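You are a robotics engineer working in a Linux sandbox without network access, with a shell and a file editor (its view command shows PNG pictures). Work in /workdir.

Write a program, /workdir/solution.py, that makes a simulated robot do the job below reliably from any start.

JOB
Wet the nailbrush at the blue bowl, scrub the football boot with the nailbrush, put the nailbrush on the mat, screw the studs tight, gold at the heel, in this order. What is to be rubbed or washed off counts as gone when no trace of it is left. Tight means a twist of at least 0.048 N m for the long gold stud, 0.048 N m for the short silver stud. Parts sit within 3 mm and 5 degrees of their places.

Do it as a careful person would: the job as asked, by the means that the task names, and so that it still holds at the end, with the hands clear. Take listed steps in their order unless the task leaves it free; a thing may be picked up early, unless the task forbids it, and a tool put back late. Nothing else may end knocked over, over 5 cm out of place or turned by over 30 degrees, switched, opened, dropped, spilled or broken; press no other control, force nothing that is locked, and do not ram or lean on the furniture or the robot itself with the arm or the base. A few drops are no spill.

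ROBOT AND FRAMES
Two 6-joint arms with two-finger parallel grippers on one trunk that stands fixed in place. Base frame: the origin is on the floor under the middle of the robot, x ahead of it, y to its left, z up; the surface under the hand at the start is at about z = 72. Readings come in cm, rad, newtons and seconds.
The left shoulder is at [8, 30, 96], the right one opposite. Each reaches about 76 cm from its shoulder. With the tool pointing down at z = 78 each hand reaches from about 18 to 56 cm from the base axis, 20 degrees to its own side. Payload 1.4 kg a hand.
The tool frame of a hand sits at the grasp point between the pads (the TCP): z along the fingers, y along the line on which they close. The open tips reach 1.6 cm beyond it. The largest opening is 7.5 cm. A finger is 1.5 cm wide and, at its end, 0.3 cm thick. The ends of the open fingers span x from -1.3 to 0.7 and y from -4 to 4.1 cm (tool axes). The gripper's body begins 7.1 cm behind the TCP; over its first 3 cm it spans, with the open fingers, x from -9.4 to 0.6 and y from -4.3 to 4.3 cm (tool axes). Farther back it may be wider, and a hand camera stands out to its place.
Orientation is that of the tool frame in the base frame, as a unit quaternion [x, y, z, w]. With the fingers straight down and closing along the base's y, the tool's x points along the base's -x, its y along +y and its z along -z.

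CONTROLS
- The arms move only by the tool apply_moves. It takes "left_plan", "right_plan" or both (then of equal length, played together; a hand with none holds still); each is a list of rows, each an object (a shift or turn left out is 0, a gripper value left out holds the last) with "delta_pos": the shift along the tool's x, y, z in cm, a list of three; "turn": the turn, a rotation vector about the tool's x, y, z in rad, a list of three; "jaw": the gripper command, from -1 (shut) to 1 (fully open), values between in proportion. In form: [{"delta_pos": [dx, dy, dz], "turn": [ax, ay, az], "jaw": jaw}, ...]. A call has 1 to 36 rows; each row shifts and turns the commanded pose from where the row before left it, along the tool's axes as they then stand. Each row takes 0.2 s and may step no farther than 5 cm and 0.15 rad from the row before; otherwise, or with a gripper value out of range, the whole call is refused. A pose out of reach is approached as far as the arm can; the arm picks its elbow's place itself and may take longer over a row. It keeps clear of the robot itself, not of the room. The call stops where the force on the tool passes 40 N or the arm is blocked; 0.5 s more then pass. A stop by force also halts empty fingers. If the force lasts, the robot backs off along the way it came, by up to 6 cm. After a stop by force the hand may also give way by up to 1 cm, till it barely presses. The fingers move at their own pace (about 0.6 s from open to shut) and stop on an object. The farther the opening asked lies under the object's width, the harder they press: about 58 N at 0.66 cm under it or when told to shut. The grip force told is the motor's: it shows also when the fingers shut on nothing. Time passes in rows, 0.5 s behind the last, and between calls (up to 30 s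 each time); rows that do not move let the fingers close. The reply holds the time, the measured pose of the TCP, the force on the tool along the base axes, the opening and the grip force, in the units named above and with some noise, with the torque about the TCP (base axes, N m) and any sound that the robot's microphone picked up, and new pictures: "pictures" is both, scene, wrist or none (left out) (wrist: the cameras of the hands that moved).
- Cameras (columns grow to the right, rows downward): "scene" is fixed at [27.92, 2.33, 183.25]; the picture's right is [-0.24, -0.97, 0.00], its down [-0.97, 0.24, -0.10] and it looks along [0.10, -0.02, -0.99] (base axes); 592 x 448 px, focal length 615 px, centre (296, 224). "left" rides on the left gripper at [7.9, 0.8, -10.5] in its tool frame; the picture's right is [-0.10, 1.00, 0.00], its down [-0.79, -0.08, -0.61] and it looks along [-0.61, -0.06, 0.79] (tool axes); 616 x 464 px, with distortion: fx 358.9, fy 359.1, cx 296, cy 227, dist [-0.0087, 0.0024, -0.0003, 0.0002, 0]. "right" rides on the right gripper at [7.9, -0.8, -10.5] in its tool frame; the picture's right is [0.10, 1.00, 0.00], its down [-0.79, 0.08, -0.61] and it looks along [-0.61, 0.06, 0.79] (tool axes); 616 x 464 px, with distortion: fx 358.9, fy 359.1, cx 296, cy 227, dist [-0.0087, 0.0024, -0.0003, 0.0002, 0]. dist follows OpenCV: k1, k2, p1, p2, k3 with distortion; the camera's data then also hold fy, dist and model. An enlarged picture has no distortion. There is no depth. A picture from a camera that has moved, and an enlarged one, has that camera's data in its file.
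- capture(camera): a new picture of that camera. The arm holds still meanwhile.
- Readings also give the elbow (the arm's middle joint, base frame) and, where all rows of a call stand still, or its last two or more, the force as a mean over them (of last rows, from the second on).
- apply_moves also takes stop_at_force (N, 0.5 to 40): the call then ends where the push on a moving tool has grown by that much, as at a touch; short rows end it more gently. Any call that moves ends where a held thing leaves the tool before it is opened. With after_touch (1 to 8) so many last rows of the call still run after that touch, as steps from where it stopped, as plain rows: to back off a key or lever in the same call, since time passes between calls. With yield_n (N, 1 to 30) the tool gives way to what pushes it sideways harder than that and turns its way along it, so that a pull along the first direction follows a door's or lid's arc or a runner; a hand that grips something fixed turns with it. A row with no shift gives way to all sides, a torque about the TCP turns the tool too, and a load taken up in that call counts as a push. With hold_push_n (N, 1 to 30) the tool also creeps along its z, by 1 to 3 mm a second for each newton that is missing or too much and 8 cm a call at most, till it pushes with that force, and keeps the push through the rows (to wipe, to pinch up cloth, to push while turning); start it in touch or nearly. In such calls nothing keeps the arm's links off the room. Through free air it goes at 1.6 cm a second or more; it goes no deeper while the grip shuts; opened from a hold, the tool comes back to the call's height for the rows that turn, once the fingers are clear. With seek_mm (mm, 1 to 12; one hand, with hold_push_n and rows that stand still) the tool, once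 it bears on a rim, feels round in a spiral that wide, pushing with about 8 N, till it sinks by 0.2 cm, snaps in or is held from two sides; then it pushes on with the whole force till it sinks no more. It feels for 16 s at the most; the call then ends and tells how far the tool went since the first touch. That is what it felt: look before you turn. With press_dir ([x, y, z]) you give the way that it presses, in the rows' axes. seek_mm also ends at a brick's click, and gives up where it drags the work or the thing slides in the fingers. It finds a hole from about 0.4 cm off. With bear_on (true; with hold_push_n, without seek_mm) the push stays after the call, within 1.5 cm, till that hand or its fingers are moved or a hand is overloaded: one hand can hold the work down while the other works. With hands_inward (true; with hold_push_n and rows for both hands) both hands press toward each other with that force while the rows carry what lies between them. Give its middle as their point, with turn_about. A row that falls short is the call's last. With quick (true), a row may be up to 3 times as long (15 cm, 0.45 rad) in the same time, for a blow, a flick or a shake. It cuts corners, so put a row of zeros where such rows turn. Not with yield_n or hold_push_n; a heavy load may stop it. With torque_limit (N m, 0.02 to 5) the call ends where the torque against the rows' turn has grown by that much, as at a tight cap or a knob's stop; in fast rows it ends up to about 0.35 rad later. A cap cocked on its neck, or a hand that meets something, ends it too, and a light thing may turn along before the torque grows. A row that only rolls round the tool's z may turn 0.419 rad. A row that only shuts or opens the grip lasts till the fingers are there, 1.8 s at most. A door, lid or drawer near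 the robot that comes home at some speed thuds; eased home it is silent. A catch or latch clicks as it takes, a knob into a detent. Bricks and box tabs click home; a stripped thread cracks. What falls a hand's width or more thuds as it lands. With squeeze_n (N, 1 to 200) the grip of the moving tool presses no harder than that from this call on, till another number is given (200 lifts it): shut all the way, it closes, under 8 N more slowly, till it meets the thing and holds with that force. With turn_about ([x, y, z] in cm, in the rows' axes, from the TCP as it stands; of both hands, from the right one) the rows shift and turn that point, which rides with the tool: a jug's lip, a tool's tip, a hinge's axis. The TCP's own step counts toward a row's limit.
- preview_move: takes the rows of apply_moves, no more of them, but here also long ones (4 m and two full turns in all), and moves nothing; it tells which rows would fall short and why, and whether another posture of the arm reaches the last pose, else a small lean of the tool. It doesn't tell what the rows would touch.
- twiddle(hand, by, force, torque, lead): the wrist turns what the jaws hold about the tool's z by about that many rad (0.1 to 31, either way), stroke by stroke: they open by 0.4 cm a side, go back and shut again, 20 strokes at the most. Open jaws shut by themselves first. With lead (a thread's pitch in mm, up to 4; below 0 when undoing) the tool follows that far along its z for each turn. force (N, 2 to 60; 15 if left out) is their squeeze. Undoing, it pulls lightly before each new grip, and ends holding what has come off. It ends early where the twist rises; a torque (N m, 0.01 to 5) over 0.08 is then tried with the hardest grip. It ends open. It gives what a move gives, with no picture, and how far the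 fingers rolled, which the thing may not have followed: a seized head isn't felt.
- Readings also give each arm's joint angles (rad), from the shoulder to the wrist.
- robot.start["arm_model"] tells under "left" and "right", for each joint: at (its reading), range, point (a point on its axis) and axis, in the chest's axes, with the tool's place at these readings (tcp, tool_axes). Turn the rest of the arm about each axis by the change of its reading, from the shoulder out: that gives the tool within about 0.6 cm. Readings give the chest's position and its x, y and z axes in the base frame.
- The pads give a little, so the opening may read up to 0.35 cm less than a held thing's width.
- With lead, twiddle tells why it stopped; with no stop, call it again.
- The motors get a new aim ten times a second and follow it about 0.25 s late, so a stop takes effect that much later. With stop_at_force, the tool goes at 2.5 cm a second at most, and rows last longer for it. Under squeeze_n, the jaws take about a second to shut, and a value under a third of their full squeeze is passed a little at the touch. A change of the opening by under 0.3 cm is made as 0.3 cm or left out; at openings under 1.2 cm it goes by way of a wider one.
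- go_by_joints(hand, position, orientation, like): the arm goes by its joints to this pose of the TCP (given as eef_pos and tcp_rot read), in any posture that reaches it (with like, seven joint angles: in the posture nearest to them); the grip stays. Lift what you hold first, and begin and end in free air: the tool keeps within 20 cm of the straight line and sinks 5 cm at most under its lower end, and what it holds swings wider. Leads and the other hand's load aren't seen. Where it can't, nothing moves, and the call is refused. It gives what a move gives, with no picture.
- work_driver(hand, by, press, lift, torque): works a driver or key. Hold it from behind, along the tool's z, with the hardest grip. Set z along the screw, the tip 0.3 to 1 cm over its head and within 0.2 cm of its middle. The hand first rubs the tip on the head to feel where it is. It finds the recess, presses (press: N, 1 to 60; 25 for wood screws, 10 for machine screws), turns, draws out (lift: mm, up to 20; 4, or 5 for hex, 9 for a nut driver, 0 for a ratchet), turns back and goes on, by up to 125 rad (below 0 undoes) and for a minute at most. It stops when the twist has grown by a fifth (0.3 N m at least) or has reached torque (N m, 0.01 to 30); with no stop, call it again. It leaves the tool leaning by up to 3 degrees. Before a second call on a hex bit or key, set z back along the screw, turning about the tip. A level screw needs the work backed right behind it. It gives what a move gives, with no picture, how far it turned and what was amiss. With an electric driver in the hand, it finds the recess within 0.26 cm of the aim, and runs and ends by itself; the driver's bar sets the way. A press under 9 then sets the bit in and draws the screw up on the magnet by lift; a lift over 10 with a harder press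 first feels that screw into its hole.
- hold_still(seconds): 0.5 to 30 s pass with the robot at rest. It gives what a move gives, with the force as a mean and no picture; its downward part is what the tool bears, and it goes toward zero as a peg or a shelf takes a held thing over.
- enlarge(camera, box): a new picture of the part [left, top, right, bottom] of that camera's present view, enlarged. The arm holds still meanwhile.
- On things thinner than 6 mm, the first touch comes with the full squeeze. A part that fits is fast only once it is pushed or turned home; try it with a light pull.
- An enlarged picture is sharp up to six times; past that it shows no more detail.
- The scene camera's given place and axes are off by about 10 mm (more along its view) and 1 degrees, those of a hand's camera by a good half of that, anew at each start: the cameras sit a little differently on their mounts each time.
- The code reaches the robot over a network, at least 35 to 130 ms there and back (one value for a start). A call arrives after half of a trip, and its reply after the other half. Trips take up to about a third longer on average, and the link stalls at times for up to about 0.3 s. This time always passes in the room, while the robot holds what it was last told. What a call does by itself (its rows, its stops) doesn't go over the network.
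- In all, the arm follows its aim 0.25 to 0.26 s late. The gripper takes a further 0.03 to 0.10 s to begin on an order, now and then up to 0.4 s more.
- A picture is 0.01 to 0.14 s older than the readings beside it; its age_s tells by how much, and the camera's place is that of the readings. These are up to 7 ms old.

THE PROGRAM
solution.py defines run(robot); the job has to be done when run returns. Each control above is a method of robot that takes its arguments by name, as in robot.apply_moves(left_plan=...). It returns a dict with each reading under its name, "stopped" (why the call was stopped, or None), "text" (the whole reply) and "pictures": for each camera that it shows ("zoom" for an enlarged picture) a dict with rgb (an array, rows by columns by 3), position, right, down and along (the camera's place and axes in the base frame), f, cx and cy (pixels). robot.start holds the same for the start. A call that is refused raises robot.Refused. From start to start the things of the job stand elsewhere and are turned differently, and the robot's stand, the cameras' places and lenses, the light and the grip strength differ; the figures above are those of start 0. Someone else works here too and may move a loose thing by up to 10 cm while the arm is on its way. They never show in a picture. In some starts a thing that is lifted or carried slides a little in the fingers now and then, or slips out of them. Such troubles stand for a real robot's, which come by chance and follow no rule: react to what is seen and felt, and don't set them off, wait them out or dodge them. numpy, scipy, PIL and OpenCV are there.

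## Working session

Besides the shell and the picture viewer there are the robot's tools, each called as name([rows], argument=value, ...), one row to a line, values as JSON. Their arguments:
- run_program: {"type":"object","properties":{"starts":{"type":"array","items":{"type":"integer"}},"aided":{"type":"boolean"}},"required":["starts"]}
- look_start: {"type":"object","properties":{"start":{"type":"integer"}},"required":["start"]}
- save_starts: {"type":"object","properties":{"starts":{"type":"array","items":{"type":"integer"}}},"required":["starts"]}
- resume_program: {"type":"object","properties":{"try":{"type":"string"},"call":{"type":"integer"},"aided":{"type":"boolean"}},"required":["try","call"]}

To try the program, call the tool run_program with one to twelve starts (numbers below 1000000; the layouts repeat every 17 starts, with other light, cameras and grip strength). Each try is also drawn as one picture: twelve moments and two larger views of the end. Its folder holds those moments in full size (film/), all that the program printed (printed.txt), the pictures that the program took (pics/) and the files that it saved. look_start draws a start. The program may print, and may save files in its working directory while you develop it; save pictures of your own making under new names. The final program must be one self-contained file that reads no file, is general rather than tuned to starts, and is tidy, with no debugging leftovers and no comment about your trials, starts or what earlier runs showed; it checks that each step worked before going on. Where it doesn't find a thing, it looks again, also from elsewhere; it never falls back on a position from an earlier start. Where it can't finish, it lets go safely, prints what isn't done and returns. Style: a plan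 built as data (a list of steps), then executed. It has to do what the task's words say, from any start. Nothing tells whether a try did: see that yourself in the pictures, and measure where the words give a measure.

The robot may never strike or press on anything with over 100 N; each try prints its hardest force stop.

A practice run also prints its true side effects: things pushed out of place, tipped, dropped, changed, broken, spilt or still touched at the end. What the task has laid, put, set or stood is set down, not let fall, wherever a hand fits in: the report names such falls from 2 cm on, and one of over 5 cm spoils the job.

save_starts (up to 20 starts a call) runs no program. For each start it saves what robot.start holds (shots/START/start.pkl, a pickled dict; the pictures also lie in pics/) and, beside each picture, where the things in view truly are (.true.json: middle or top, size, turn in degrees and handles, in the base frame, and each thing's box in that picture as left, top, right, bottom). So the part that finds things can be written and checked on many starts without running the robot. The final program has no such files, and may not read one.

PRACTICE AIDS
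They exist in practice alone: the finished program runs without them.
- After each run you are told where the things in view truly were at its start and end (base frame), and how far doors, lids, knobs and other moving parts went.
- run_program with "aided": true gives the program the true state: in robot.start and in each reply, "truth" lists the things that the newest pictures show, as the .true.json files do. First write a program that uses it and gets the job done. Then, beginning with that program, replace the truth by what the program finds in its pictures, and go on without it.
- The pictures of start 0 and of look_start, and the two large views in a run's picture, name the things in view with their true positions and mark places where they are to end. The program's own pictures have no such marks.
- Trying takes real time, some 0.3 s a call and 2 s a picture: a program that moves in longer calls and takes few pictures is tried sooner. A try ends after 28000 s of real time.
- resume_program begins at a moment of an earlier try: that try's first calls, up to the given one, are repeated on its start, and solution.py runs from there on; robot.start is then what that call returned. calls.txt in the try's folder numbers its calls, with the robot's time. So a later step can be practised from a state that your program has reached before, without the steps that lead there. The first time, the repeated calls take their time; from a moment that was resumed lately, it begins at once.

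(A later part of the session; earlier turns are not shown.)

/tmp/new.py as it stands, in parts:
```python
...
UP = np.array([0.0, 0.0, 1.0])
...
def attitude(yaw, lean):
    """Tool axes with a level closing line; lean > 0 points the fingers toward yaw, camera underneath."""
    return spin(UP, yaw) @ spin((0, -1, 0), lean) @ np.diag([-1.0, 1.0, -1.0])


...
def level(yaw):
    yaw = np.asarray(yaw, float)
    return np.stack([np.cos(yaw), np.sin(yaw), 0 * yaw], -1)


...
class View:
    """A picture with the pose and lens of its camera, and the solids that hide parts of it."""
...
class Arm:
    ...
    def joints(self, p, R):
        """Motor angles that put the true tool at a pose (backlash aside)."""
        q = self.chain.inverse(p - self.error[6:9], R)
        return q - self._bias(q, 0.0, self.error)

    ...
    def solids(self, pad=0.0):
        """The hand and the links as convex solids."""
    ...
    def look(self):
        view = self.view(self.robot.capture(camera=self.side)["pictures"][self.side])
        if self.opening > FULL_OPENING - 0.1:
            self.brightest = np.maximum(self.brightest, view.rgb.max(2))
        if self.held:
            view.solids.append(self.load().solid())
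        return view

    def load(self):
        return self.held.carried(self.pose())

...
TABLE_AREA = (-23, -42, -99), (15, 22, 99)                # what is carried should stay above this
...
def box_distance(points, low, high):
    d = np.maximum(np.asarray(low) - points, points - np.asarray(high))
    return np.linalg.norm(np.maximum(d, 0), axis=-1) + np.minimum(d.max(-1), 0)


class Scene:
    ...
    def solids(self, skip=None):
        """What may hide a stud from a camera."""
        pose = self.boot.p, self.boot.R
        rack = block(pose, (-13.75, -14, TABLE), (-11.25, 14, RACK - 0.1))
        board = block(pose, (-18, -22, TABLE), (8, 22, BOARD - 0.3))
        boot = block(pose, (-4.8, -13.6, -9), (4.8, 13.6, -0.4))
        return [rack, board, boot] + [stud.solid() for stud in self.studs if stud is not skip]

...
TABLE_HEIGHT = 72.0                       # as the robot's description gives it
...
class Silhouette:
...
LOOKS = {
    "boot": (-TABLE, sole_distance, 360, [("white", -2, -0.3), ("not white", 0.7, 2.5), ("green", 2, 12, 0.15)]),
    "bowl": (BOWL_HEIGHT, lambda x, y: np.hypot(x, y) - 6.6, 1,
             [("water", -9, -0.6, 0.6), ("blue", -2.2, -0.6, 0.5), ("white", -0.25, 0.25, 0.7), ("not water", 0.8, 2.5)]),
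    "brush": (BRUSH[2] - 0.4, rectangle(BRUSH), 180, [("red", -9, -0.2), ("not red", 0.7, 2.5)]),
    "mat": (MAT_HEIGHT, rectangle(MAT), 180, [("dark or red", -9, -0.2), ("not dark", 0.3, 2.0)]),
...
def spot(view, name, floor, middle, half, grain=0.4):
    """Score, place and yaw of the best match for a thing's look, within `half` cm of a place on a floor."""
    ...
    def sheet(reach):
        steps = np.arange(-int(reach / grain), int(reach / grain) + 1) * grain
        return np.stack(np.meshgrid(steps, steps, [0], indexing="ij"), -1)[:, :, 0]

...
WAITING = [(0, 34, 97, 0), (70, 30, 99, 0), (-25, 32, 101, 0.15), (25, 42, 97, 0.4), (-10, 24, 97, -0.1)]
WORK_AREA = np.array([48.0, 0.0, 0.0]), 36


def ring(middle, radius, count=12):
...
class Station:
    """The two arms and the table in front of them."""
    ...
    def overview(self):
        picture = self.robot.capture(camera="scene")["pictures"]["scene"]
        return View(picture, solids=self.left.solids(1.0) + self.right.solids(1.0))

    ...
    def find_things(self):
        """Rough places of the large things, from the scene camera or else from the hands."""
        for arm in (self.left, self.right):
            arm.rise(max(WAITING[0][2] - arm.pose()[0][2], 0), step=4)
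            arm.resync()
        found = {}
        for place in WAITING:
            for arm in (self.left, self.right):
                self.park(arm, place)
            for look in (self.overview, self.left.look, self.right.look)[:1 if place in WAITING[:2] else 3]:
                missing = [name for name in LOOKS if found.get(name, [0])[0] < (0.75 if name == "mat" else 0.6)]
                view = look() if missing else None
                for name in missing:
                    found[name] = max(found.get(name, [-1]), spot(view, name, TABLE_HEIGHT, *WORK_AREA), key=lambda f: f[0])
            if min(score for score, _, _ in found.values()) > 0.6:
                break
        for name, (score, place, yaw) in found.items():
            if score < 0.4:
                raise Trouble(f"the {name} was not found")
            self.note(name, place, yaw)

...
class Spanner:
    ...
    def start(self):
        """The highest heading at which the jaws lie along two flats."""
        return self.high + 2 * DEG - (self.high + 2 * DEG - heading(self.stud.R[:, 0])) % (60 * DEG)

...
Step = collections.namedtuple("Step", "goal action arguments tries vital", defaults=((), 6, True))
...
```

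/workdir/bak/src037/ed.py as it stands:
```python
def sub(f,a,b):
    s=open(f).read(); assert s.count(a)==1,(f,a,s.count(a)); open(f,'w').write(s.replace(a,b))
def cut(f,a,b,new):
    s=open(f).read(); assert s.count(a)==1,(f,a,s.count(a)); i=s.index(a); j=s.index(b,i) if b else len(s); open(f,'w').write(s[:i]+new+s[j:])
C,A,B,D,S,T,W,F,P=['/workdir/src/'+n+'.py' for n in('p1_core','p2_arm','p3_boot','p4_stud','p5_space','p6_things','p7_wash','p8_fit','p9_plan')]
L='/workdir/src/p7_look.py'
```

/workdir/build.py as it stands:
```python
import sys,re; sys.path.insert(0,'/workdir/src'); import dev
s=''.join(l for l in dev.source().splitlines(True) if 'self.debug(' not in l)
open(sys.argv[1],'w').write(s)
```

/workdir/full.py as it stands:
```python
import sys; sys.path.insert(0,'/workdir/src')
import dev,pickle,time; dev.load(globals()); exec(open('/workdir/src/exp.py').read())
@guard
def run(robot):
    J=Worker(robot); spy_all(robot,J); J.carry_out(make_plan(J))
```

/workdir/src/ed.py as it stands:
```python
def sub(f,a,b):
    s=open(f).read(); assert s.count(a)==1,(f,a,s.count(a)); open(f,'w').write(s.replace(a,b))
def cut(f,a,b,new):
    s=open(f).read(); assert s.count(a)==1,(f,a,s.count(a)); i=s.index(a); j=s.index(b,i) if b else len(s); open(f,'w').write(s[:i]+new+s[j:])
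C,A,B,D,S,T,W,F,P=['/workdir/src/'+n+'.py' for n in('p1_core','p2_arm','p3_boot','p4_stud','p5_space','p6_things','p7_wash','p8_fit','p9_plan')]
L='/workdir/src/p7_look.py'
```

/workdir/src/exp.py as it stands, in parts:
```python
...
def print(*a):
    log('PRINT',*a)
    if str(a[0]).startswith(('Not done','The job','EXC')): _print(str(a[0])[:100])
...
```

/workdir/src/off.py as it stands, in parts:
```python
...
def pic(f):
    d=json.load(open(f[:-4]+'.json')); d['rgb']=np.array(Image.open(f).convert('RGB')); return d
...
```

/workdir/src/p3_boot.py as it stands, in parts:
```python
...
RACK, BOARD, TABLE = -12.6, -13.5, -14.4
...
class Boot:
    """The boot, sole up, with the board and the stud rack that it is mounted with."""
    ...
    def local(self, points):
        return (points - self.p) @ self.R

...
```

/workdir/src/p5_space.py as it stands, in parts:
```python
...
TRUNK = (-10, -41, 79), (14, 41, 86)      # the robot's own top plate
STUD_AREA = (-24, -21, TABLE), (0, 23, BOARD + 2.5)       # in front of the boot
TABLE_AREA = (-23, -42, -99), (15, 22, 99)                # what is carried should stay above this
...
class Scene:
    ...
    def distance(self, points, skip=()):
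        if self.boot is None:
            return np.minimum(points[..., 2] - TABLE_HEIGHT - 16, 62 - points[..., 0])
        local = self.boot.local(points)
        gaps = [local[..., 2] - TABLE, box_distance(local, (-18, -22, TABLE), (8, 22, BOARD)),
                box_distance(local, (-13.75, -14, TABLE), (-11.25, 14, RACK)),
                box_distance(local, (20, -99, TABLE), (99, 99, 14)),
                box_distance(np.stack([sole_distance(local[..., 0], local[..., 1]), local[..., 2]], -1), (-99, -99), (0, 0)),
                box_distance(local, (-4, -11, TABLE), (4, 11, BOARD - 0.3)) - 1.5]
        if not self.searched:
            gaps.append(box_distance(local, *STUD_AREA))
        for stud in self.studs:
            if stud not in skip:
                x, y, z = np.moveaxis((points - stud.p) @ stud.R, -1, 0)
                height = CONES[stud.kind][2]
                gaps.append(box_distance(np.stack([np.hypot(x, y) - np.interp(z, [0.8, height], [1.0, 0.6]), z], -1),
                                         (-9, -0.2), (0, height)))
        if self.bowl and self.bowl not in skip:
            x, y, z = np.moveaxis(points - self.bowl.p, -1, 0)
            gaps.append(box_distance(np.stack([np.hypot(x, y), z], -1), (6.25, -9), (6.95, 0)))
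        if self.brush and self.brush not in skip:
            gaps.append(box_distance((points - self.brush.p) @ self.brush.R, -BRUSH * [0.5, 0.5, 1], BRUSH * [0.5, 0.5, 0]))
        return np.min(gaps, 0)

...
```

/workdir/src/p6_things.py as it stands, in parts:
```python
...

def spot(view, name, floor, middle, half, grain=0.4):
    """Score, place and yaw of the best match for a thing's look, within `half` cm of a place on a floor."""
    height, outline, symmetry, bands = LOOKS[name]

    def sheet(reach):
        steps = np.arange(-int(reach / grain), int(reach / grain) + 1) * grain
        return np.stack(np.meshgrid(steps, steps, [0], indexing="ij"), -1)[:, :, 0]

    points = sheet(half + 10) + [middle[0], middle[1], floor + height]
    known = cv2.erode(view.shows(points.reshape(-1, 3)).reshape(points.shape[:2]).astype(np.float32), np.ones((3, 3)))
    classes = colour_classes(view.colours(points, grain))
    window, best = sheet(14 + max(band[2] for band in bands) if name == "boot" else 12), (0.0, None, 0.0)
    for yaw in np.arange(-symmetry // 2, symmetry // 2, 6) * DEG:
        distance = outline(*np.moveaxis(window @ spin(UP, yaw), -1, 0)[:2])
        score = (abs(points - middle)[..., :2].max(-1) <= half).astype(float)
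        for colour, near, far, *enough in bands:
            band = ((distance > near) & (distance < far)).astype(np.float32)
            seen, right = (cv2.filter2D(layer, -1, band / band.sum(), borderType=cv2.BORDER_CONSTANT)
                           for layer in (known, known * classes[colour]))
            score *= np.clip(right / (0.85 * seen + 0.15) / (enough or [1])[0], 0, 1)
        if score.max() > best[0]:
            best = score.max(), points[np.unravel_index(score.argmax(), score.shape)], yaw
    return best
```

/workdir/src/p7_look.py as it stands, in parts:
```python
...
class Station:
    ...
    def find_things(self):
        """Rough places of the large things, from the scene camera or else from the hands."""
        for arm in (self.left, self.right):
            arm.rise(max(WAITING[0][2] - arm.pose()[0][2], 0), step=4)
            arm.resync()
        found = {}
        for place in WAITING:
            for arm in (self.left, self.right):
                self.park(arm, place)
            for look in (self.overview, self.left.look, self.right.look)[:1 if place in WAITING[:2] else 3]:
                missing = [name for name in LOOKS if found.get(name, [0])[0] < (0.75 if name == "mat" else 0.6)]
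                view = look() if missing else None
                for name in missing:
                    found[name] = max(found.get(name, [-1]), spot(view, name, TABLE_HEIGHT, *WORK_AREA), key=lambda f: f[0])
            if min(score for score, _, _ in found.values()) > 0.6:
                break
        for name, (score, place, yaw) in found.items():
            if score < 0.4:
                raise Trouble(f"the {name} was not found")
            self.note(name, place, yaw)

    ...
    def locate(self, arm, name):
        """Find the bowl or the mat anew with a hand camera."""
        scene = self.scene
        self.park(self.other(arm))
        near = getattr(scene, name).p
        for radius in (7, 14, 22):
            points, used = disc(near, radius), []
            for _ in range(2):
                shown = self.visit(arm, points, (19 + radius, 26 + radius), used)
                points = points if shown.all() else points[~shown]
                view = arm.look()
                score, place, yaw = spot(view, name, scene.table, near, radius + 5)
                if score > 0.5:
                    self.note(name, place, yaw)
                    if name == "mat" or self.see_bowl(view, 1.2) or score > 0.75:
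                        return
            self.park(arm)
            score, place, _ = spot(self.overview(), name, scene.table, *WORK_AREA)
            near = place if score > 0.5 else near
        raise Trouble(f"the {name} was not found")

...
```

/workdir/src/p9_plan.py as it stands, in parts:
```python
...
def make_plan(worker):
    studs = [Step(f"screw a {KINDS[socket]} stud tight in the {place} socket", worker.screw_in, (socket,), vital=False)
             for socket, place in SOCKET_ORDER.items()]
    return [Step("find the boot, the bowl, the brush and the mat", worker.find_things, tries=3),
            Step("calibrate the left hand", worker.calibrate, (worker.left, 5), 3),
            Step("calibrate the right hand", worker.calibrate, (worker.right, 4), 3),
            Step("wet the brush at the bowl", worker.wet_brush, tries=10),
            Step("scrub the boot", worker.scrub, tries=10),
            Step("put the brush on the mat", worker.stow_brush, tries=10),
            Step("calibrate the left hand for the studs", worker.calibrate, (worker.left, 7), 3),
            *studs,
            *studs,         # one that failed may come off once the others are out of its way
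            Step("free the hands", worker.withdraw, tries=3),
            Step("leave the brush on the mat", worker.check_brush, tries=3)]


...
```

```bash
cd /workdir; cat > /tmp/e39.py <<'EOF'
exec(open('/workdir/src/ed.py').read())
sub(T,'''def spot(view, name, floor, middle, half, grain=0.4):
    """Score, place and yaw of the best match for a thing's look, within `half` cm of a place on a floor."""
''','''def spot(view, name, floor, middle, half, boot=None, grain=0.4):
    """Score, place and yaw of the best match for a thing's look, within `half` cm of a place on a floor."""
''')
sub(T,'''    window, best = sheet(14''','''    allowed = abs(points - middle)[..., :2].max(-1) <= half
    if boot and name == "mat":              # the boot's shadow on the work board looks much the same
        allowed &= box_distance(boot.local(points), *BOARD_AREA) > 1
    window, best = sheet(14''')
sub(T,'''        score = (abs(points - middle)[..., :2].max(-1) <= half).astype(float)
''','''        score = allowed.astype(float)
''')
sub(S,'''STUD_AREA = ''','''BOARD_AREA = (-18, -22, TABLE), (8, 22, BOARD)            # these three in the boot's frame
STUD_AREA = ''')
sub(S,'''box_distance(local, (-18, -22, TABLE), (8, 22, BOARD)),''','''box_distance(local, *BOARD_AREA),''')
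sub(L,'''        found = {}
''','''        found = dict.fromkeys(LOOKS, (0.0, None, 0.0))
''')
sub(L,'''                missing = [name for name in LOOKS if found.get(name, [0])[0] < (0.75 if name == "mat" else 0.6)]
                view = look() if missing else None
                for name in missing:
                    found[name] = max(found.get(name, [-1]), spot(view, name, TABLE_HEIGHT, *WORK_AREA), key=lambda f: f[0])
''','''                missing = [name for name in LOOKS if found[name][0] < 0.6]
                view = look() if missing else None
                for name in missing:
                    boot = Boot(*found["boot"][1:]) if found["boot"][0] > 0.4 else None
                    if boot or name != "mat":
                        found[name] = max(found[name], spot(view, name, TABLE_HEIGHT, *WORK_AREA, boot), key=lambda f: f[0])
''')
sub(L,'''spot(view, name, scene.table, near, radius + 5)''','''spot(view, name, scene.table, near, radius + 5, scene.boot)''')
sub(L,'''spot(self.overview(), name, scene.table, *WORK_AREA)''','''spot(self.overview(), name, scene.table, *WORK_AREA, scene.boot)''')
sub(P,'''            Step("wet the brush at the bowl"''','''            Step("make sure of the mat's place", worker.locate, (worker.right, "mat"), 3),
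            Step("wet the brush at the bowl"''')
EOF
python3 /tmp/e39.py; sed -n 1,45p src/p3_boot.py; cat > /tmp/mat2.py <<'EOF'
exec(open('/workdir/src/off.py').read())
import builtins,re,multiprocessing as mp; print=builtins.print
LAY=pickle.load(open('/workdir/layouts.pkl','rb'))
def one(d):
    n=int(d.split('start')[-1]); fs=sorted(glob.glob(d+'/pics/*_scene.png'))
    if len(fs)<2 or int(fs[1].split('/')[-1][:3])>12: return None
    class R: start=pickle.load(open('/workdir/shots/%d/start.pkl'%(n%17),'rb'))
    S=Station(R)
    for arm in (S.left,S.right):
        a,r,h,l=WAITING[0]; arm.q=arm.joints(arm.base*[1,1,0]+r*level(0)+h*UP,attitude(0,l))
    v=View(pic(fs[1]),solids=S.left.solids(1.0)+S.right.solids(1.0))
    T=LAY[n%17]; get=lambda k:np.array([t.get('top',t.get('centre')) if k=='mat' else t['centre'] for t in T if k in t['name']][0])
    out={}
    b=spot(v,'boot',72,*WORK_AREA); boot=Boot(*b[1:])
    for name in LOOKS:
        s,p,y=spot(v,name,72,*WORK_AREA,boot) if name!='boot' else b
        # best rival: blank out the true thing's surroundings by searching the four sides
        true=get(name); riv=0
        for d_ in ((1,0),(-1,0),(0,1),(0,-1)):
            riv=max(riv,spot(v,name,72,p+np.r_[d_,0]*(12+18),18,boot)[0]) if name in('mat',) else 0
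        out[name]=(s,np.linalg.norm((p-true)[:2]),riv)
    return n,out
ds={int(d.split('start')[-1]):d for d in sorted(glob.glob('/workdir/runs/0[23]*_start*'))}
with mp.Pool(2) as P: res=[r for r in P.map(one,list(ds.values())) if r]
print(len(res))
for n,o in sorted(res):
    if any(x[0]<0.7 or x[1]>7 or x[2]>0.45 for x in o.values()): print(n,n%17,' | '.join(k+' %.2f off %4.1f riv %.2f'%x for k,x in o.items()))
for k in LOOKS: print(k,np.percentile([o[k][0] for n,o in res],[0,10,50]).round(2),np.percentile([o[k][1] for n,o in res],[50,90,100]).round(1),np.percentile([o[k][2] for n,o in res],[50,90,100]).round(2))
EOF
cd /tmp; time python3 /tmp/mat2.py
```

```text
# ---------------------------------------------------------------- the boot on its board

# Sizes of the workpiece, from the middle of the sole; y runs toward the heel.
SOCKETS = np.array([[2.01, 9.57, 0], [-2.07, 9.57, 0], [3.32, -2.88, 0],
                    [-2.94, -2.88, 0], [2.50, -8.55, 0], [-2.97, -8.55, 0]])
RACK, BOARD, TABLE = -12.6, -13.5, -14.4
RACK_HOLES = np.array([[-12.5, y, RACK] for y in np.arange(-12.5, 13, 5)])


def dark_spots(view, scale):
    """Middles of small black holes in a light surface that shows `scale` pixels to the cm."""
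    shrink = min(1.0, 22 / scale)
    value = cv2.GaussianBlur(view.rgb.astype(np.float32), (0, 0), 0.6 / shrink).max(2)
    value = cv2.resize(value, None, fx=shrink, fy=shrink, interpolation=cv2.INTER_LINEAR)
    light = cv2.morphologyEx(value, cv2.MORPH_CLOSE, cv2.getStructuringElement(cv2.MORPH_ELLIPSE, (25, 25)))
    _, labels, stats, _ = cv2.connectedComponentsWithStats(((value < 0.45 * light) & (light > 110)).astype(np.uint8))
    spots = []
    for i, (x, y, w, h, area) in enumerate(stats):
        if not (4 <= area <= 400 and view.inside(np.array([[x, y], [x + w, y + h]]), 5).all()):
            continue
        box = np.s_[y - 4:y + h + 4, x - 4:x + w + 4]
        blob = (labels[box] == i).astype(np.uint8)
        near, far = cv2.dilate(blob, np.ones((5, 5))), cv2.dilate(blob, np.ones((7, 7)))
        rim = value[box][far > near]
        if rim.min() > 90 and rim.std() < 0.13 * rim.mean() and value[box].min() < 0.8 * rim.min():
            weight = np.clip((0.9 - value[box] / np.median(rim)) / 0.5, 0, 1) * near
            spots.append(np.array(ndimage.center_of_mass(weight + 1e-6 * blob)[::-1]) + (x - 4, y - 4))
    return (np.array(spots).reshape(-1, 2) + 0.5) / shrink - 0.5


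def camera_fit(view, points, slopes):
    """Camera pose that fits landmarks best, and the largest miss in pixels."""
    def miss(x):
        d = (points - view.p - x[:3]) @ (from_vector(x[3:]) @ view.R)
        return np.r_[(d[:, :2] / d[:, 2:] - slopes).ravel() * view.focal[0], x[:3] * 0.03, x[3:]]

    fit = least_squares(miss, np.zeros(6), method="lm")
    return (view.p + fit.x[:3], from_vector(fit.x[3:]) @ view.R), abs(fit.fun[:-6]).max()


def match_pattern(pattern, found, fits):
    """Lay a flat pattern on found points; `fits(factor, shift)` says which layings are allowed."""
    model, spots = pattern @ [1, 1j], found @ [1, 1j]
106
0 0 boot 0.86 off  1.9 riv 0.00 | bowl 0.95 off  2.3 riv 0.00 | brush 0.98 off  1.9 riv 0.00 | mat 0.96 off  2.1 riv 0.46
1 1 boot 0.93 off  1.3 riv 0.00 | bowl 0.72 off  1.7 riv 0.00 | brush 1.00 off  1.2 riv 0.00 | mat 0.94 off  1.2 riv 0.59
2 2 boot 0.95 off  0.0 riv 0.00 | bowl 1.00 off  0.9 riv 0.00 | brush 1.00 off  0.9 riv 0.00 | mat 0.99 off  0.6 riv 0.58
4 4 boot 0.89 off  0.8 riv 0.00 | bowl 0.70 off  1.3 riv 0.00 | brush 0.89 off  0.7 riv 0.00 | mat 0.97 off  0.7 riv 0.56
5 5 boot 0.69 off  2.0 riv 0.00 | bowl 1.00 off  1.6 riv 0.00 | brush 1.00 off  1.5 riv 0.00 | mat 1.00 off  1.6 riv 0.48
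6 6 boot 0.96 off  1.5 riv 0.00 | bowl 0.76 off  1.6 riv 0.00 | brush 1.00 off  1.5 riv 0.00 | mat 0.95 off  1.4 riv 0.57
8 8 boot 0.94 off  1.2 riv 0.00 | bowl 0.65 off  1.3 riv 0.00 | brush 0.99 off  1.5 riv 0.00 | mat 0.94 off  1.5 riv 0.52
9 9 boot 0.79 off  2.3 riv 0.00 | bowl 0.66 off  2.5 riv 0.00 | brush 1.00 off  3.4 riv 0.00 | mat 0.94 off  3.2 riv 0.57
10 10 boot 0.95 off  1.3 riv 0.00 | bowl 0.76 off  0.8 riv 0.00 | brush 0.98 off  1.1 riv 0.00 | mat 0.88 off  0.6 riv 0.58
11 11 boot 0.95 off  1.6 riv 0.00 | bowl 1.00 off  1.9 riv 0.00 | brush 0.83 off  2.5 riv 0.00 | mat 0.96 off  2.1 riv 0.63
12 12 boot 0.94 off  1.2 riv 0.00 | bowl 1.00 off  1.2 riv 0.00 | brush 1.00 off  1.1 riv 0.00 | mat 0.95 off  1.0 riv 0.64
13 13 boot 0.94 off  1.0 riv 0.00 | bowl 0.77 off  1.2 riv 0.00 | brush 1.00 off  1.2 riv 0.00 | mat 0.97 off  1.5 riv 0.60
14 14 boot 0.87 off  1.0 riv 0.00 | bowl 0.86 off  0.9 riv 0.00 | brush 1.00 off  1.1 riv 0.00 | mat 0.97 off  1.4 riv 0.55
15 15 boot 0.54 off  1.5 riv 0.00 | bowl 0.05 off 10.7 riv 0.00 | brush 0.01 off 56.5 riv 0.00 | mat 0.57 off  2.1 riv 0.50
17 0 boot 0.95 off  1.3 riv 0.00 | bowl 1.00 off  1.9 riv 0.00 | brush 1.00 off  2.3 riv 0.00 | mat 0.99 off  1.9 riv 0.46
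19 2 boot 0.96 off  0.9 riv 0.00 | bowl 1.00 off  0.8 riv 0.00 | brush 1.00 off  0.7 riv 0.00 | mat 0.99 off  1.0 riv 0.58
23 6 boot 0.95 off  2.4 riv 0.00 | bowl 0.86 off  2.4 riv 0.00 | brush 1.00 off  2.2 riv 0.00 | mat 0.98 off  2.4 riv 0.61
24 7 boot 0.90 off  1.8 riv 0.00 | bowl 1.00 off  1.8 riv 0.00 | brush 1.00 off  2.0 riv 0.00 | mat 0.99 off  2.1 riv 0.48
26 9 boot 0.80 off  1.4 riv 0.00 | bowl 1.00 off  1.0 riv 0.00 | brush 1.00 off  0.9 riv 0.00 | mat 0.99 off  0.9 riv 0.61
27 10 boot 0.96 off  0.4 riv 0.00 | bowl 1.00 off  0.6 riv 0.00 | brush 1.00 off  0.5 riv 0.00 | mat 0.93 off  0.4 riv 0.53
28 11 boot 0.95 off  1.4 riv 0.00 | bowl 1.00 off  1.2 riv 0.00 | brush 1.00 off  1.7 riv 0.00 | mat 0.97 off  1.4 riv 0.58
30 13 boot 0.88 off  1.7 riv 0.00 | bowl 0.73 off  1.7 riv 0.00 | brush 1.00 off  1.7 riv 0.00 | mat 0.96 off  2.1 riv 0.50
33 16 boot 0.93 off  0.8 riv 0.00 | bowl 1.00 off  1.4 riv 0.00 | brush 1.00 off  2.1 riv 0.00 | mat 0.95 off  1.6 riv 0.49
37 3 boot 0.90 off  1.4 riv 0.00 | bowl 1.00 off  1.5 riv 0.00 | brush 0.99 off  1.5 riv 0.00 | mat 0.99 off  1.8 riv 0.53
38 4 boot 0.86 off  2.5 riv 0.00 | bowl 0.77 off  2.3 riv 0.00 | brush 0.97 off  3.4 riv 0.00 | mat 0.91 off  3.0 riv 0.58
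39 5 boot 0.94 off  1.4 riv 0.00 | bowl 1.00 off  2.3 riv 0.00 | brush 1.00 off  2.1 riv 0.00 | mat 0.99 off  2.3 riv 0.47
40 6 boot 0.96 off  1.3 riv 0.00 | bowl 0.86 off  1.0 riv 0.00 | brush 1.00 off  1.3 riv 0.00 | mat 0.97 off  1.7 riv 0.60
41 7 boot 0.91 off  0.8 riv 0.00 | bowl 1.00 off  1.9 riv 0.00 | brush 0.98 off  1.6 riv 0.00 | mat 0.98 off  2.0 riv 0.57
45 11 boot 0.95 off  1.0 riv 0.00 | bowl 0.95 off  1.3 riv 0.00 | brush 1.00 off  2.0 riv 0.00 | mat 0.99 off  2.1 riv 0.47
46 12 boot 0.86 off  1.4 riv 0.00 | bowl 0.71 off  0.4 riv 0.00 | brush 0.98 off  0.6 riv 0.00 | mat 0.88 off  0.9 riv 0.59
47 13 boot 0.96 off  1.6 riv 0.00 | bowl 0.82 off  2.1 riv 0.00 | brush 0.99 off  2.3 riv 0.00 | mat 0.97 off  2.8 riv 0.62
48 14 boot 0.71 off  0.2 riv 0.00 | bowl 0.84 off  0.9 riv 0.00 | brush 1.00 off  1.3 riv 0.00 | mat 0.98 off  1.2 riv 0.60
49 15 boot 0.70 off  2.3 riv 0.00 | bowl 0.04 off 35.7 riv 0.00 | brush 0.10 off 57.7 riv 0.00 | mat 0.76 off  2.3 riv 0.46
54 3 boot 0.87 off  2.3 riv 0.00 | bowl 1.00 off  2.0 riv 0.00 | brush 1.00 off  2.3 riv 0.00 | mat 0.99 off  2.4 riv 0.47
55 4 boot 0.95 off  1.3 riv 0.00 | bowl 0.98 off  1.1 riv 0.00 | brush 0.99 off  1.1 riv 0.00 | mat 0.98 off  1.4 riv 0.47
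56 5 boot 0.96 off  0.9 riv 0.00 | bowl 1.00 off  1.5 riv 0.00 | brush 0.16 off  4.7 riv 0.00 | mat 0.64 off  1.2 riv 0.56
57 6 boot 0.86 off  0.4 riv 0.00 | bowl 0.79 off  1.0 riv 0.00 | brush 0.99 off  0.8 riv 0.00 | mat 0.99 off  0.9 riv 0.60
58 7 boot 0.90 off  1.7 riv 0.00 | bowl 1.00 off  1.2 riv 0.00 | brush 0.97 off  1.3 riv 0.00 | mat 0.98 off  1.3 riv 0.47
60 9 boot 0.92 off  0.6 riv 0.00 | bowl 0.81 off  0.3 riv 0.00 | brush 1.00 off  0.1 riv 0.00 | mat 0.95 off  0.3 riv 0.52
61 10 boot 0.94 off  0.4 riv 0.00 | bowl 0.77 off  1.0 riv 0.00 | brush 0.99 off  1.6 riv 0.00 | mat 0.91 off  1.4 riv 0.54
62 11 boot 0.93 off  0.2 riv 0.00 | bowl 0.99 off  1.2 riv 0.00 | brush 0.96 off  1.2 riv 0.00 | mat 0.96 off  0.8 riv 0.47
63 12 boot 0.83 off  3.2 riv 0.00 | bowl 0.75 off  3.9 riv 0.00 | brush 1.00 off  4.5 riv 0.00 | mat 0.91 off  3.7 riv 0.60
65 14 boot 0.94 off  3.0 riv 0.00 | bowl 1.00 off  2.7 riv 0.00 | brush 1.00 off  3.1 riv 0.00 | mat 0.95 off  3.0 riv 0.69
67 16 boot 0.92 off  1.6 riv 0.00 | bowl 1.00 off  1.9 riv 0.00 | brush 1.00 off  1.6 riv 0.00 | mat 1.00 off  1.5 riv 0.50
104 2 boot 0.87 off  2.3 riv 0.00 | bowl 0.80 off  2.4 riv 0.00 | brush 1.00 off  2.8 riv 0.00 | mat 0.95 off  2.8 riv 0.67
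105 3 boot 0.92 off  1.8 riv 0.00 | bowl 1.00 off  2.1 riv 0.00 | brush 0.98 off  2.1 riv 0.00 | mat 0.99 off  2.3 riv 0.47
107 5 boot 0.88 off  2.4 riv 0.00 | bowl 1.00 off  2.2 riv 0.00 | brush 0.85 off  2.7 riv 0.00 | mat 0.90 off  2.5 riv 0.60
108 6 boot 0.80 off  2.2 riv 0.00 | bowl 0.90 off  1.7 riv 0.00 | brush 1.00 off  1.2 riv 0.00 | mat 0.99 off  1.5 riv 0.62
109 7 boot 0.94 off  2.7 riv 0.00 | bowl 1.00 off  2.7 riv 0.00 | brush 0.86 off  3.7 riv 0.00 | mat 0.86 off  3.1 riv 0.60
111 9 boot 0.75 off  0.8 riv 0.00 | bowl 0.99 off  1.0 riv 0.00 | brush 1.00 off  0.5 riv 0.00 | mat 0.98 off  0.7 riv 0.55
112 10 boot 0.84 off  2.7 riv 0.00 | bowl 0.78 off  3.5 riv 0.00 | brush 1.00 off  3.5 riv 0.00 | mat 0.87 off  3.4 riv 0.63
113 11 boot 0.94 off  1.6 riv 0.00 | bowl 1.00 off  1.4 riv 0.00 | brush 1.00 off  2.1 riv 0.00 | mat 0.97 off  1.8 riv 0.62
114 12 boot 0.94 off  2.0 riv 0.00 | bowl 1.00 off  2.4 riv 0.00 | brush 1.00 off  2.5 riv 0.00 | mat 0.96 off  2.5 riv 0.60
115 13 boot 0.91 off  1.3 riv 0.00 | bowl 0.66 off  1.9 riv 0.00 | brush 1.00 off  2.0 riv 0.00 | mat 0.94 off  2.1 riv 0.73
116 14 boot 0.89 off  0.8 riv 0.00 | bowl 0.80 off  1.0 riv 0.00 | brush 0.99 off  2.0 riv 0.00 | mat 0.96 off  1.8 riv 0.55
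118 16 boot 0.37 off 24.3 riv 0.00 | bowl 0.48 off  3.1 riv 0.00 | brush 0.68 off  2.5 riv 0.00 | mat 0.83 off  2.7 riv 0.68
120 1 boot 0.91 off  0.6 riv 0.00 | bowl 0.71 off  0.6 riv 0.00 | brush 1.00 off  0.9 riv 0.00 | mat 0.97 off  0.7 riv 0.62
121 2 boot 0.96 off  2.9 riv 0.00 | bowl 1.00 off  2.8 riv 0.00 | brush 1.00 off  2.5 riv 0.00 | mat 0.97 off  2.6 riv 0.64
122 3 boot 0.77 off  1.4 riv 0.00 | bowl 0.55 off  0.8 riv 0.00 | brush 1.00 off  1.1 riv 0.00 | mat 0.99 off  1.5 riv 0.49
123 4 boot 0.95 off  0.2 riv 0.00 | bowl 1.00 off  0.8 riv 0.00 | brush 0.99 off  0.7 riv 0.00 | mat 0.99 off  0.6 riv 0.60
127 8 boot 0.89 off  0.7 riv 0.00 | bowl 0.66 off  0.2 riv 0.00 | brush 0.99 off  0.7 riv 0.00 | mat 0.97 off  0.7 riv 0.48
128 9 boot 0.78 off  0.0 riv 0.00 | bowl 0.45 off  0.5 riv 0.00 | brush 0.97 off  0.3 riv 0.00 | mat 0.96 off  0.5 riv 0.38
129 10 boot 0.84 off  1.2 riv 0.00 | bowl 0.61 off  1.4 riv 0.00 | brush 0.97 off  1.6 riv 0.00 | mat 0.90 off  1.5 riv 0.24
131 12 boot 0.84 off  0.6 riv 0.00 | bowl 1.00 off  1.6 riv 0.00 | brush 1.00 off  2.0 riv 0.00 | mat 0.97 off  1.9 riv 0.64
132 13 boot 0.82 off  2.2 riv 0.00 | bowl 0.67 off  2.4 riv 0.00 | brush 1.00 off  2.7 riv 0.00 | mat 0.97 off  2.3 riv 0.54
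134 15 boot 0.88 off  1.0 riv 0.00 | bowl 0.60 off  1.7 riv 0.00 | brush 1.00 off  0.7 riv 0.00 | mat 0.99 off  0.9 riv 0.42
136 0 boot 0.95 off  1.0 riv 0.00 | bowl 0.93 off  0.9 riv 0.00 | brush 1.00 off  1.5 riv 0.00 | mat 0.99 off  1.4 riv 0.46
138 2 boot 0.94 off  4.5 riv 0.00 | bowl 0.82 off  5.6 riv 0.00 | brush 0.99 off  5.8 riv 0.00 | mat 0.98 off  6.0 riv 0.57
141 5 boot 0.83 off  2.8 riv 0.00 | bowl 0.75 off  2.2 riv 0.00 | brush 1.00 off  2.1 riv 0.00 | mat 0.97 off  2.0 riv 0.45
142 6 boot 0.74 off  2.1 riv 0.00 | bowl 0.69 off  2.8 riv 0.00 | brush 0.97 off  3.0 riv 0.00 | mat 0.99 off  2.8 riv 0.57
143 7 boot 0.96 off  1.8 riv 0.00 | bowl 1.00 off  1.7 riv 0.00 | brush 1.00 off  1.8 riv 0.00 | mat 0.99 off  1.8 riv 0.65
146 10 boot 0.95 off  2.7 riv 0.00 | bowl 1.00 off  4.4 riv 0.00 | brush 1.00 off  4.8 riv 0.00 | mat 0.93 off  4.8 riv 0.50
147 11 boot 0.96 off  1.1 riv 0.00 | bowl 1.00 off  0.5 riv 0.00 | brush 1.00 off  0.9 riv 0.00 | mat 0.98 off  0.8 riv 0.62
150 14 boot 0.94 off  3.4 riv 0.00 | bowl 0.98 off  2.6 riv 0.00 | brush 1.00 off  3.2 riv 0.00 | mat 0.96 off  3.3 riv 0.53
152 16 boot 0.24 off 24.5 riv 0.00 | bowl 0.64 off  3.0 riv 0.00 | brush 0.73 off  0.5 riv 0.00 | mat 0.81 off  2.6 riv 0.76
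153 0 boot 0.95 off  1.0 riv 0.00 | bowl 0.92 off  1.6 riv 0.00 | brush 1.00 off  2.1 riv 0.00 | mat 0.99 off  2.0 riv 0.46
154 1 boot 0.95 off  0.4 riv 0.00 | bowl 0.70 off  0.4 riv 0.00 | brush 1.00 off  0.3 riv 0.00 | mat 0.98 off  0.4 riv 0.60
157 4 boot 0.91 off  2.8 riv 0.00 | bowl 0.88 off  3.0 riv 0.00 | brush 0.96 off  3.5 riv 0.00 | mat 0.95 off  3.2 riv 0.64
159 6 boot 0.83 off  4.6 riv 0.00 | bowl 0.74 off  5.2 riv 0.00 | brush 0.99 off  5.6 riv 0.00 | mat 0.95 off  6.2 riv 0.56
160 7 boot 0.96 off  0.7 riv 0.00 | bowl 0.99 off  0.8 riv 0.00 | brush 0.65 off  0.9 riv 0.00 | mat 0.87 off  1.1 riv 0.62
161 8 boot 0.92 off  2.2 riv 0.00 | bowl 0.68 off  3.1 riv 0.00 | brush 1.00 off  2.6 riv 0.00 | mat 0.96 off  2.6 riv 0.49
162 9 boot 0.81 off  0.8 riv 0.00 | bowl 0.78 off  0.9 riv 0.00 | brush 1.00 off  0.9 riv 0.00 | mat 0.94 off  0.7 riv 0.61
163 10 boot 0.97 off  1.8 riv 0.00 | bowl 1.00 off  1.5 riv 0.00 | brush 0.99 off  1.7 riv 0.00 | mat 0.95 off  1.8 riv 0.52
164 11 boot 0.84 off  1.9 riv 0.00 | bowl 0.99 off  1.5 riv 0.00 | brush 0.97 off  1.2 riv 0.00 | mat 0.95 off  1.1 riv 0.46
165 12 boot 0.95 off  1.8 riv 0.00 | bowl 0.99 off  3.2 riv 0.00 | brush 1.00 off  3.2 riv 0.00 | mat 0.96 off  3.1 riv 0.56
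166 13 boot 0.90 off  2.7 riv 0.00 | bowl 0.58 off  3.3 riv 0.00 | brush 1.00 off  3.3 riv 0.00 | mat 0.89 off  3.2 riv 0.40
167 14 boot 0.85 off  2.7 riv 0.00 | bowl 0.78 off  3.0 riv 0.00 | brush 1.00 off  3.9 riv 0.00 | mat 0.95 off  3.8 riv 0.58
168 15 boot 0.31 off 20.5 riv 0.00 | bowl 0.69 off  3.1 riv 0.00 | brush 0.81 off  3.9 riv 0.00 | mat 0.72 off  3.2 riv 0.60
169 16 boot 0.83 off  2.2 riv 0.00 | bowl 1.00 off  2.5 riv 0.00 | brush 1.00 off  2.2 riv 0.00 | mat 1.00 off  2.4 riv 0.46
170 0 boot 0.92 off  1.6 riv 0.00 | bowl 0.92 off  1.5 riv 0.00 | brush 1.00 off  1.1 riv 0.00 | mat 1.00 off  0.7 riv 0.57
171 1 boot 0.84 off  1.4 riv 0.00 | bowl 0.69 off  2.9 riv 0.00 | brush 1.00 off  2.9 riv 0.00 | mat 0.97 off  2.8 riv 0.60
172 2 boot 0.95 off  3.4 riv 0.00 | bowl 0.81 off  3.1 riv 0.00 | brush 1.00 off  3.6 riv 0.00 | mat 0.96 off  3.8 riv 0.61
173 3 boot 0.89 off  2.3 riv 0.00 | bowl 1.00 off  1.7 riv 0.00 | brush 1.00 off  1.9 riv 0.00 | mat 0.98 off  1.9 riv 0.46
174 4 boot 0.93 off  1.5 riv 0.00 | bowl 0.86 off  2.0 riv 0.00 | brush 0.97 off  2.4 riv 0.00 | mat 0.97 off  2.3 riv 0.65
176 6 boot 0.85 off  1.8 riv 0.00 | bowl 0.77 off  2.0 riv 0.00 | brush 0.99 off  2.2 riv 0.00 | mat 0.98 off  2.1 riv 0.56
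boot [0.24 0.77 0.9 ] [ 1.6  2.9 24.5] [0. 0. 0.]
bowl [0.04 0.66 0.87] [ 1.7  3.2 35.7] [0. 0. 0.]
brush [0.01 0.88 1.  ] [ 1.9  3.6 57.7] [0. 0. 0.]
mat [0.57 0.88 0.97] [1.9 3.2 6.2] [0.56 0.63 0.76]
real	2m31.564s
user	4m49.209s
sys	0m5.402s
```

```bash
cd /tmp; cat > /tmp/mat3.py <<'EOF'
exec(open('/workdir/src/off.py').read())
import builtins,re,multiprocessing as mp; print=builtins.print
np.set_printoptions(precision=1,suppress=True)
LAY=pickle.load(open('/workdir/layouts.pkl','rb'))
ds={int(d.split('start')[-1]):d for d in sorted(glob.glob('/workdir/runs/0[23]*_start*'))}
for n in (11,12,56,65,104,115,143,174,176,160,153,168):
    d=ds[n]; fs=sorted(glob.glob(d+'/pics/*_scene.png'))
    class R: start=pickle.load(open('/workdir/shots/%d/start.pkl'%(n%17),'rb'))
    S=Station(R)
    for arm in (S.left,S.right):
        a,r,h,l=WAITING[0]; arm.q=arm.joints(arm.base*[1,1,0]+r*level(0)+h*UP,attitude(0,l))
    v=View(pic(fs[1]),solids=S.left.solids(1.0)+S.right.solids(1.0))
    T=LAY[n%17]; b=[t for t in T if 'boot' in t['name']][0]['centre']; boot=Boot([b[0],b[1],86.4],0)
    s,p,y=spot(v,'mat',72,*WORK_AREA,boot)
    r=max((spot(v,'mat',72,p+np.r_[d_,0]*30,18,boot) for d_ in ((1,0),(-1,0),(0,1),(0,-1))),key=lambda r:r[0])
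    print(n,'%.2f'%s,boot.local(p),'rival %.2f'%r[0],r[1],boot.local(r[1]))
EOF
python3 /tmp/mat3.py
```

```text
11 0.96 [-11.6 -35.  -14.1] rival 0.63 [20.4 -2.8 72.3] [-29.6 -11.8 -14.1]
12 0.95 [-13.4 -35.  -14.1] rival 0.64 [23.6  2.8 72.3] [-31.4 -16.2 -14.1]
56 0.64 [-13.2 -32.8 -14.1] rival 0.56 [  6.8 -34.   72.3] [-43.2 -48.  -14.1]
65 0.95 [-16.2 -32.8 -14.1] rival 0.69 [19.2 -1.2 72.3] [-35.8 -15.2 -14.1]
104 0.95 [-11.6 -32.  -14.1] rival 0.67 [30.8 33.2 72.3] [-29.2   9.2 -14.1]
115 0.94 [-12.4 -35.8 -14.1] rival 0.73 [29.6 30.8 72.3] [-30.4  11.8 -14.1]
143 0.99 [-15.2 -33.4 -14.1] rival 0.65 [16.   0.  72.3] [-34.  -19.  -14.1]
174 0.97 [-12.8 -36.2 -14.1] rival 0.65 [29.2 30.8 72.3] [-30.8  11.8 -14.1]
176 0.98 [-11.8 -32.8 -14.1] rival 0.56 [25.2  5.2 72.3] [-29.8  -8.8 -14.1]
160 0.87 [-14.4 -34.6 -14.1] rival 0.62 [ 38.  -31.2  72.3] [-12.  -50.2 -14.1]
153 0.99 [-15.2 -35.  -14.1] rival 0.46 [16.4 -8.  72.3] [-33.6 -17.  -14.1]
168 0.72 [-10.6 -32.6 -14.1] rival 0.60 [ 57.6 -19.2  72.3] [ 12.6 -38.2 -14.1]
```

```bash
cd /workdir; cat > /tmp/e40.py <<'EOF'
exec(open('/workdir/src/ed.py').read())
sub(T,'''    if boot and name == "mat":              # the boot's shadow on the work board looks much the same
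        allowed &= box_distance(boot.local(points), *BOARD_AREA) > 1
''','''    if boot and name == "mat":              # shadows on the work board and in front of the table look much like it
        local = boot.local(points)
        allowed &= (box_distance(local, *BOARD_AREA) > 1) & (local[..., 0] > TABLE_AREA[0][0])
''')
sub(L,'''                missing = [name for name in LOOKS if found[name][0] < 0.6]
''','''                missing = [name for name in LOOKS if found[name][0] < CONVINCING[name]]
''')
sub(L,'''            if min(score for score, _, _ in found.values()) > 0.6:
''','''            if all(found[name][0] >= CONVINCING[name] for name in LOOKS):
''')
sub(L,'''WORK_AREA = np.array([48.0, 0.0, 0.0]), 36
''','''WORK_AREA = np.array([48.0, 0.0, 0.0]), 36
CONVINCING = {"boot": 0.6, "bowl": 0.6, "brush": 0.6, "mat": 0.75}       # scores that end the search
''')
sub(S,'''BOARD_AREA = (-18, -22, TABLE), (8, 22, BOARD)            # these three in the boot's frame
''','''BOARD_AREA = (-18, -22, TABLE), (8, 22, BOARD)            # this and the next two in the boot's frame
''')
EOF
python3 /tmp/e40.py; sed -n 40,66p src/p7_look.py; grep -n "class Boot" -A22 src/p3_boot.py; python3 build.py /tmp/new.py && python3 lint.py /tmp/new.py; cp full.py solution.py
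```

```text
    def note(self, name, place, yaw):
        if name == "boot":
            self.scene.boot = Boot(place, yaw)
        elif name == "bowl":
            self.scene.bowl = Rings(place, BOWL_RIM)
        elif name == "brush":
            self.scene.brush = Brush(place + 0.4 * UP, spin(UP, yaw))
        else:
            self.scene.mat = Body(place, spin(UP, yaw))

    def find_things(self):
        """Rough places of the large things, from the scene camera or else from the hands."""
        for arm in (self.left, self.right):
            arm.rise(max(WAITING[0][2] - arm.pose()[0][2], 0), step=4)
            arm.resync()
        found = dict.fromkeys(LOOKS, (0.0, None, 0.0))
        for place in WAITING:
            for arm in (self.left, self.right):
                self.park(arm, place)
            for look in (self.overview, self.left.look, self.right.look)[:1 if place in WAITING[:2] else 3]:
                missing = [name for name in LOOKS if found[name][0] < CONVINCING[name]]
                view = look() if missing else None
                for name in missing:
                    boot = Boot(*found["boot"][1:]) if found["boot"][0] > 0.4 else None
                    if boot or name != "mat":
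                        found[name] = max(found[name], spot(view, name, TABLE_HEIGHT, *WORK_AREA, boot), key=lambda f: f[0])
            if all(found[name][0] >= CONVINCING[name] for name in LOOKS):
81:class Boot:
82-    """The boot, sole up, with the board and the stud rack that it is mounted with."""
83-
84-    def __init__(self, middle, yaw):
85-        self.stand(middle, yaw)
86-
87-    def stand(self, middle, yaw):
88-        self.p, self.R, self.yaw = np.array(middle, float), spin(UP, yaw), yaw
89-        self.sockets = self.world(SOCKETS)
90-        self.holes = self.world(RACK_HOLES)
91-
92-    def world(self, points):
93-        return self.p + np.asarray(points, float) @ self.R.T
94-
95-    def local(self, points):
96-        return (points - self.p) @ self.R
97-
98-    def sight(self, arm, view):
99-        """Note the sockets and rack holes in a wrist picture as landmarks for the arm's calibration."""
100-        spots = dark_spots(view, view.scale(self.p))
101-        if len(spots) < 4:
102-            return False
103-        slopes, sockets = view.slopes(spots), self.sockets
undefined set()
unused globals {'ROUNDING'}
unused methods set()
stored never read set()
unknown attrs set()
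long lines 0 128
```

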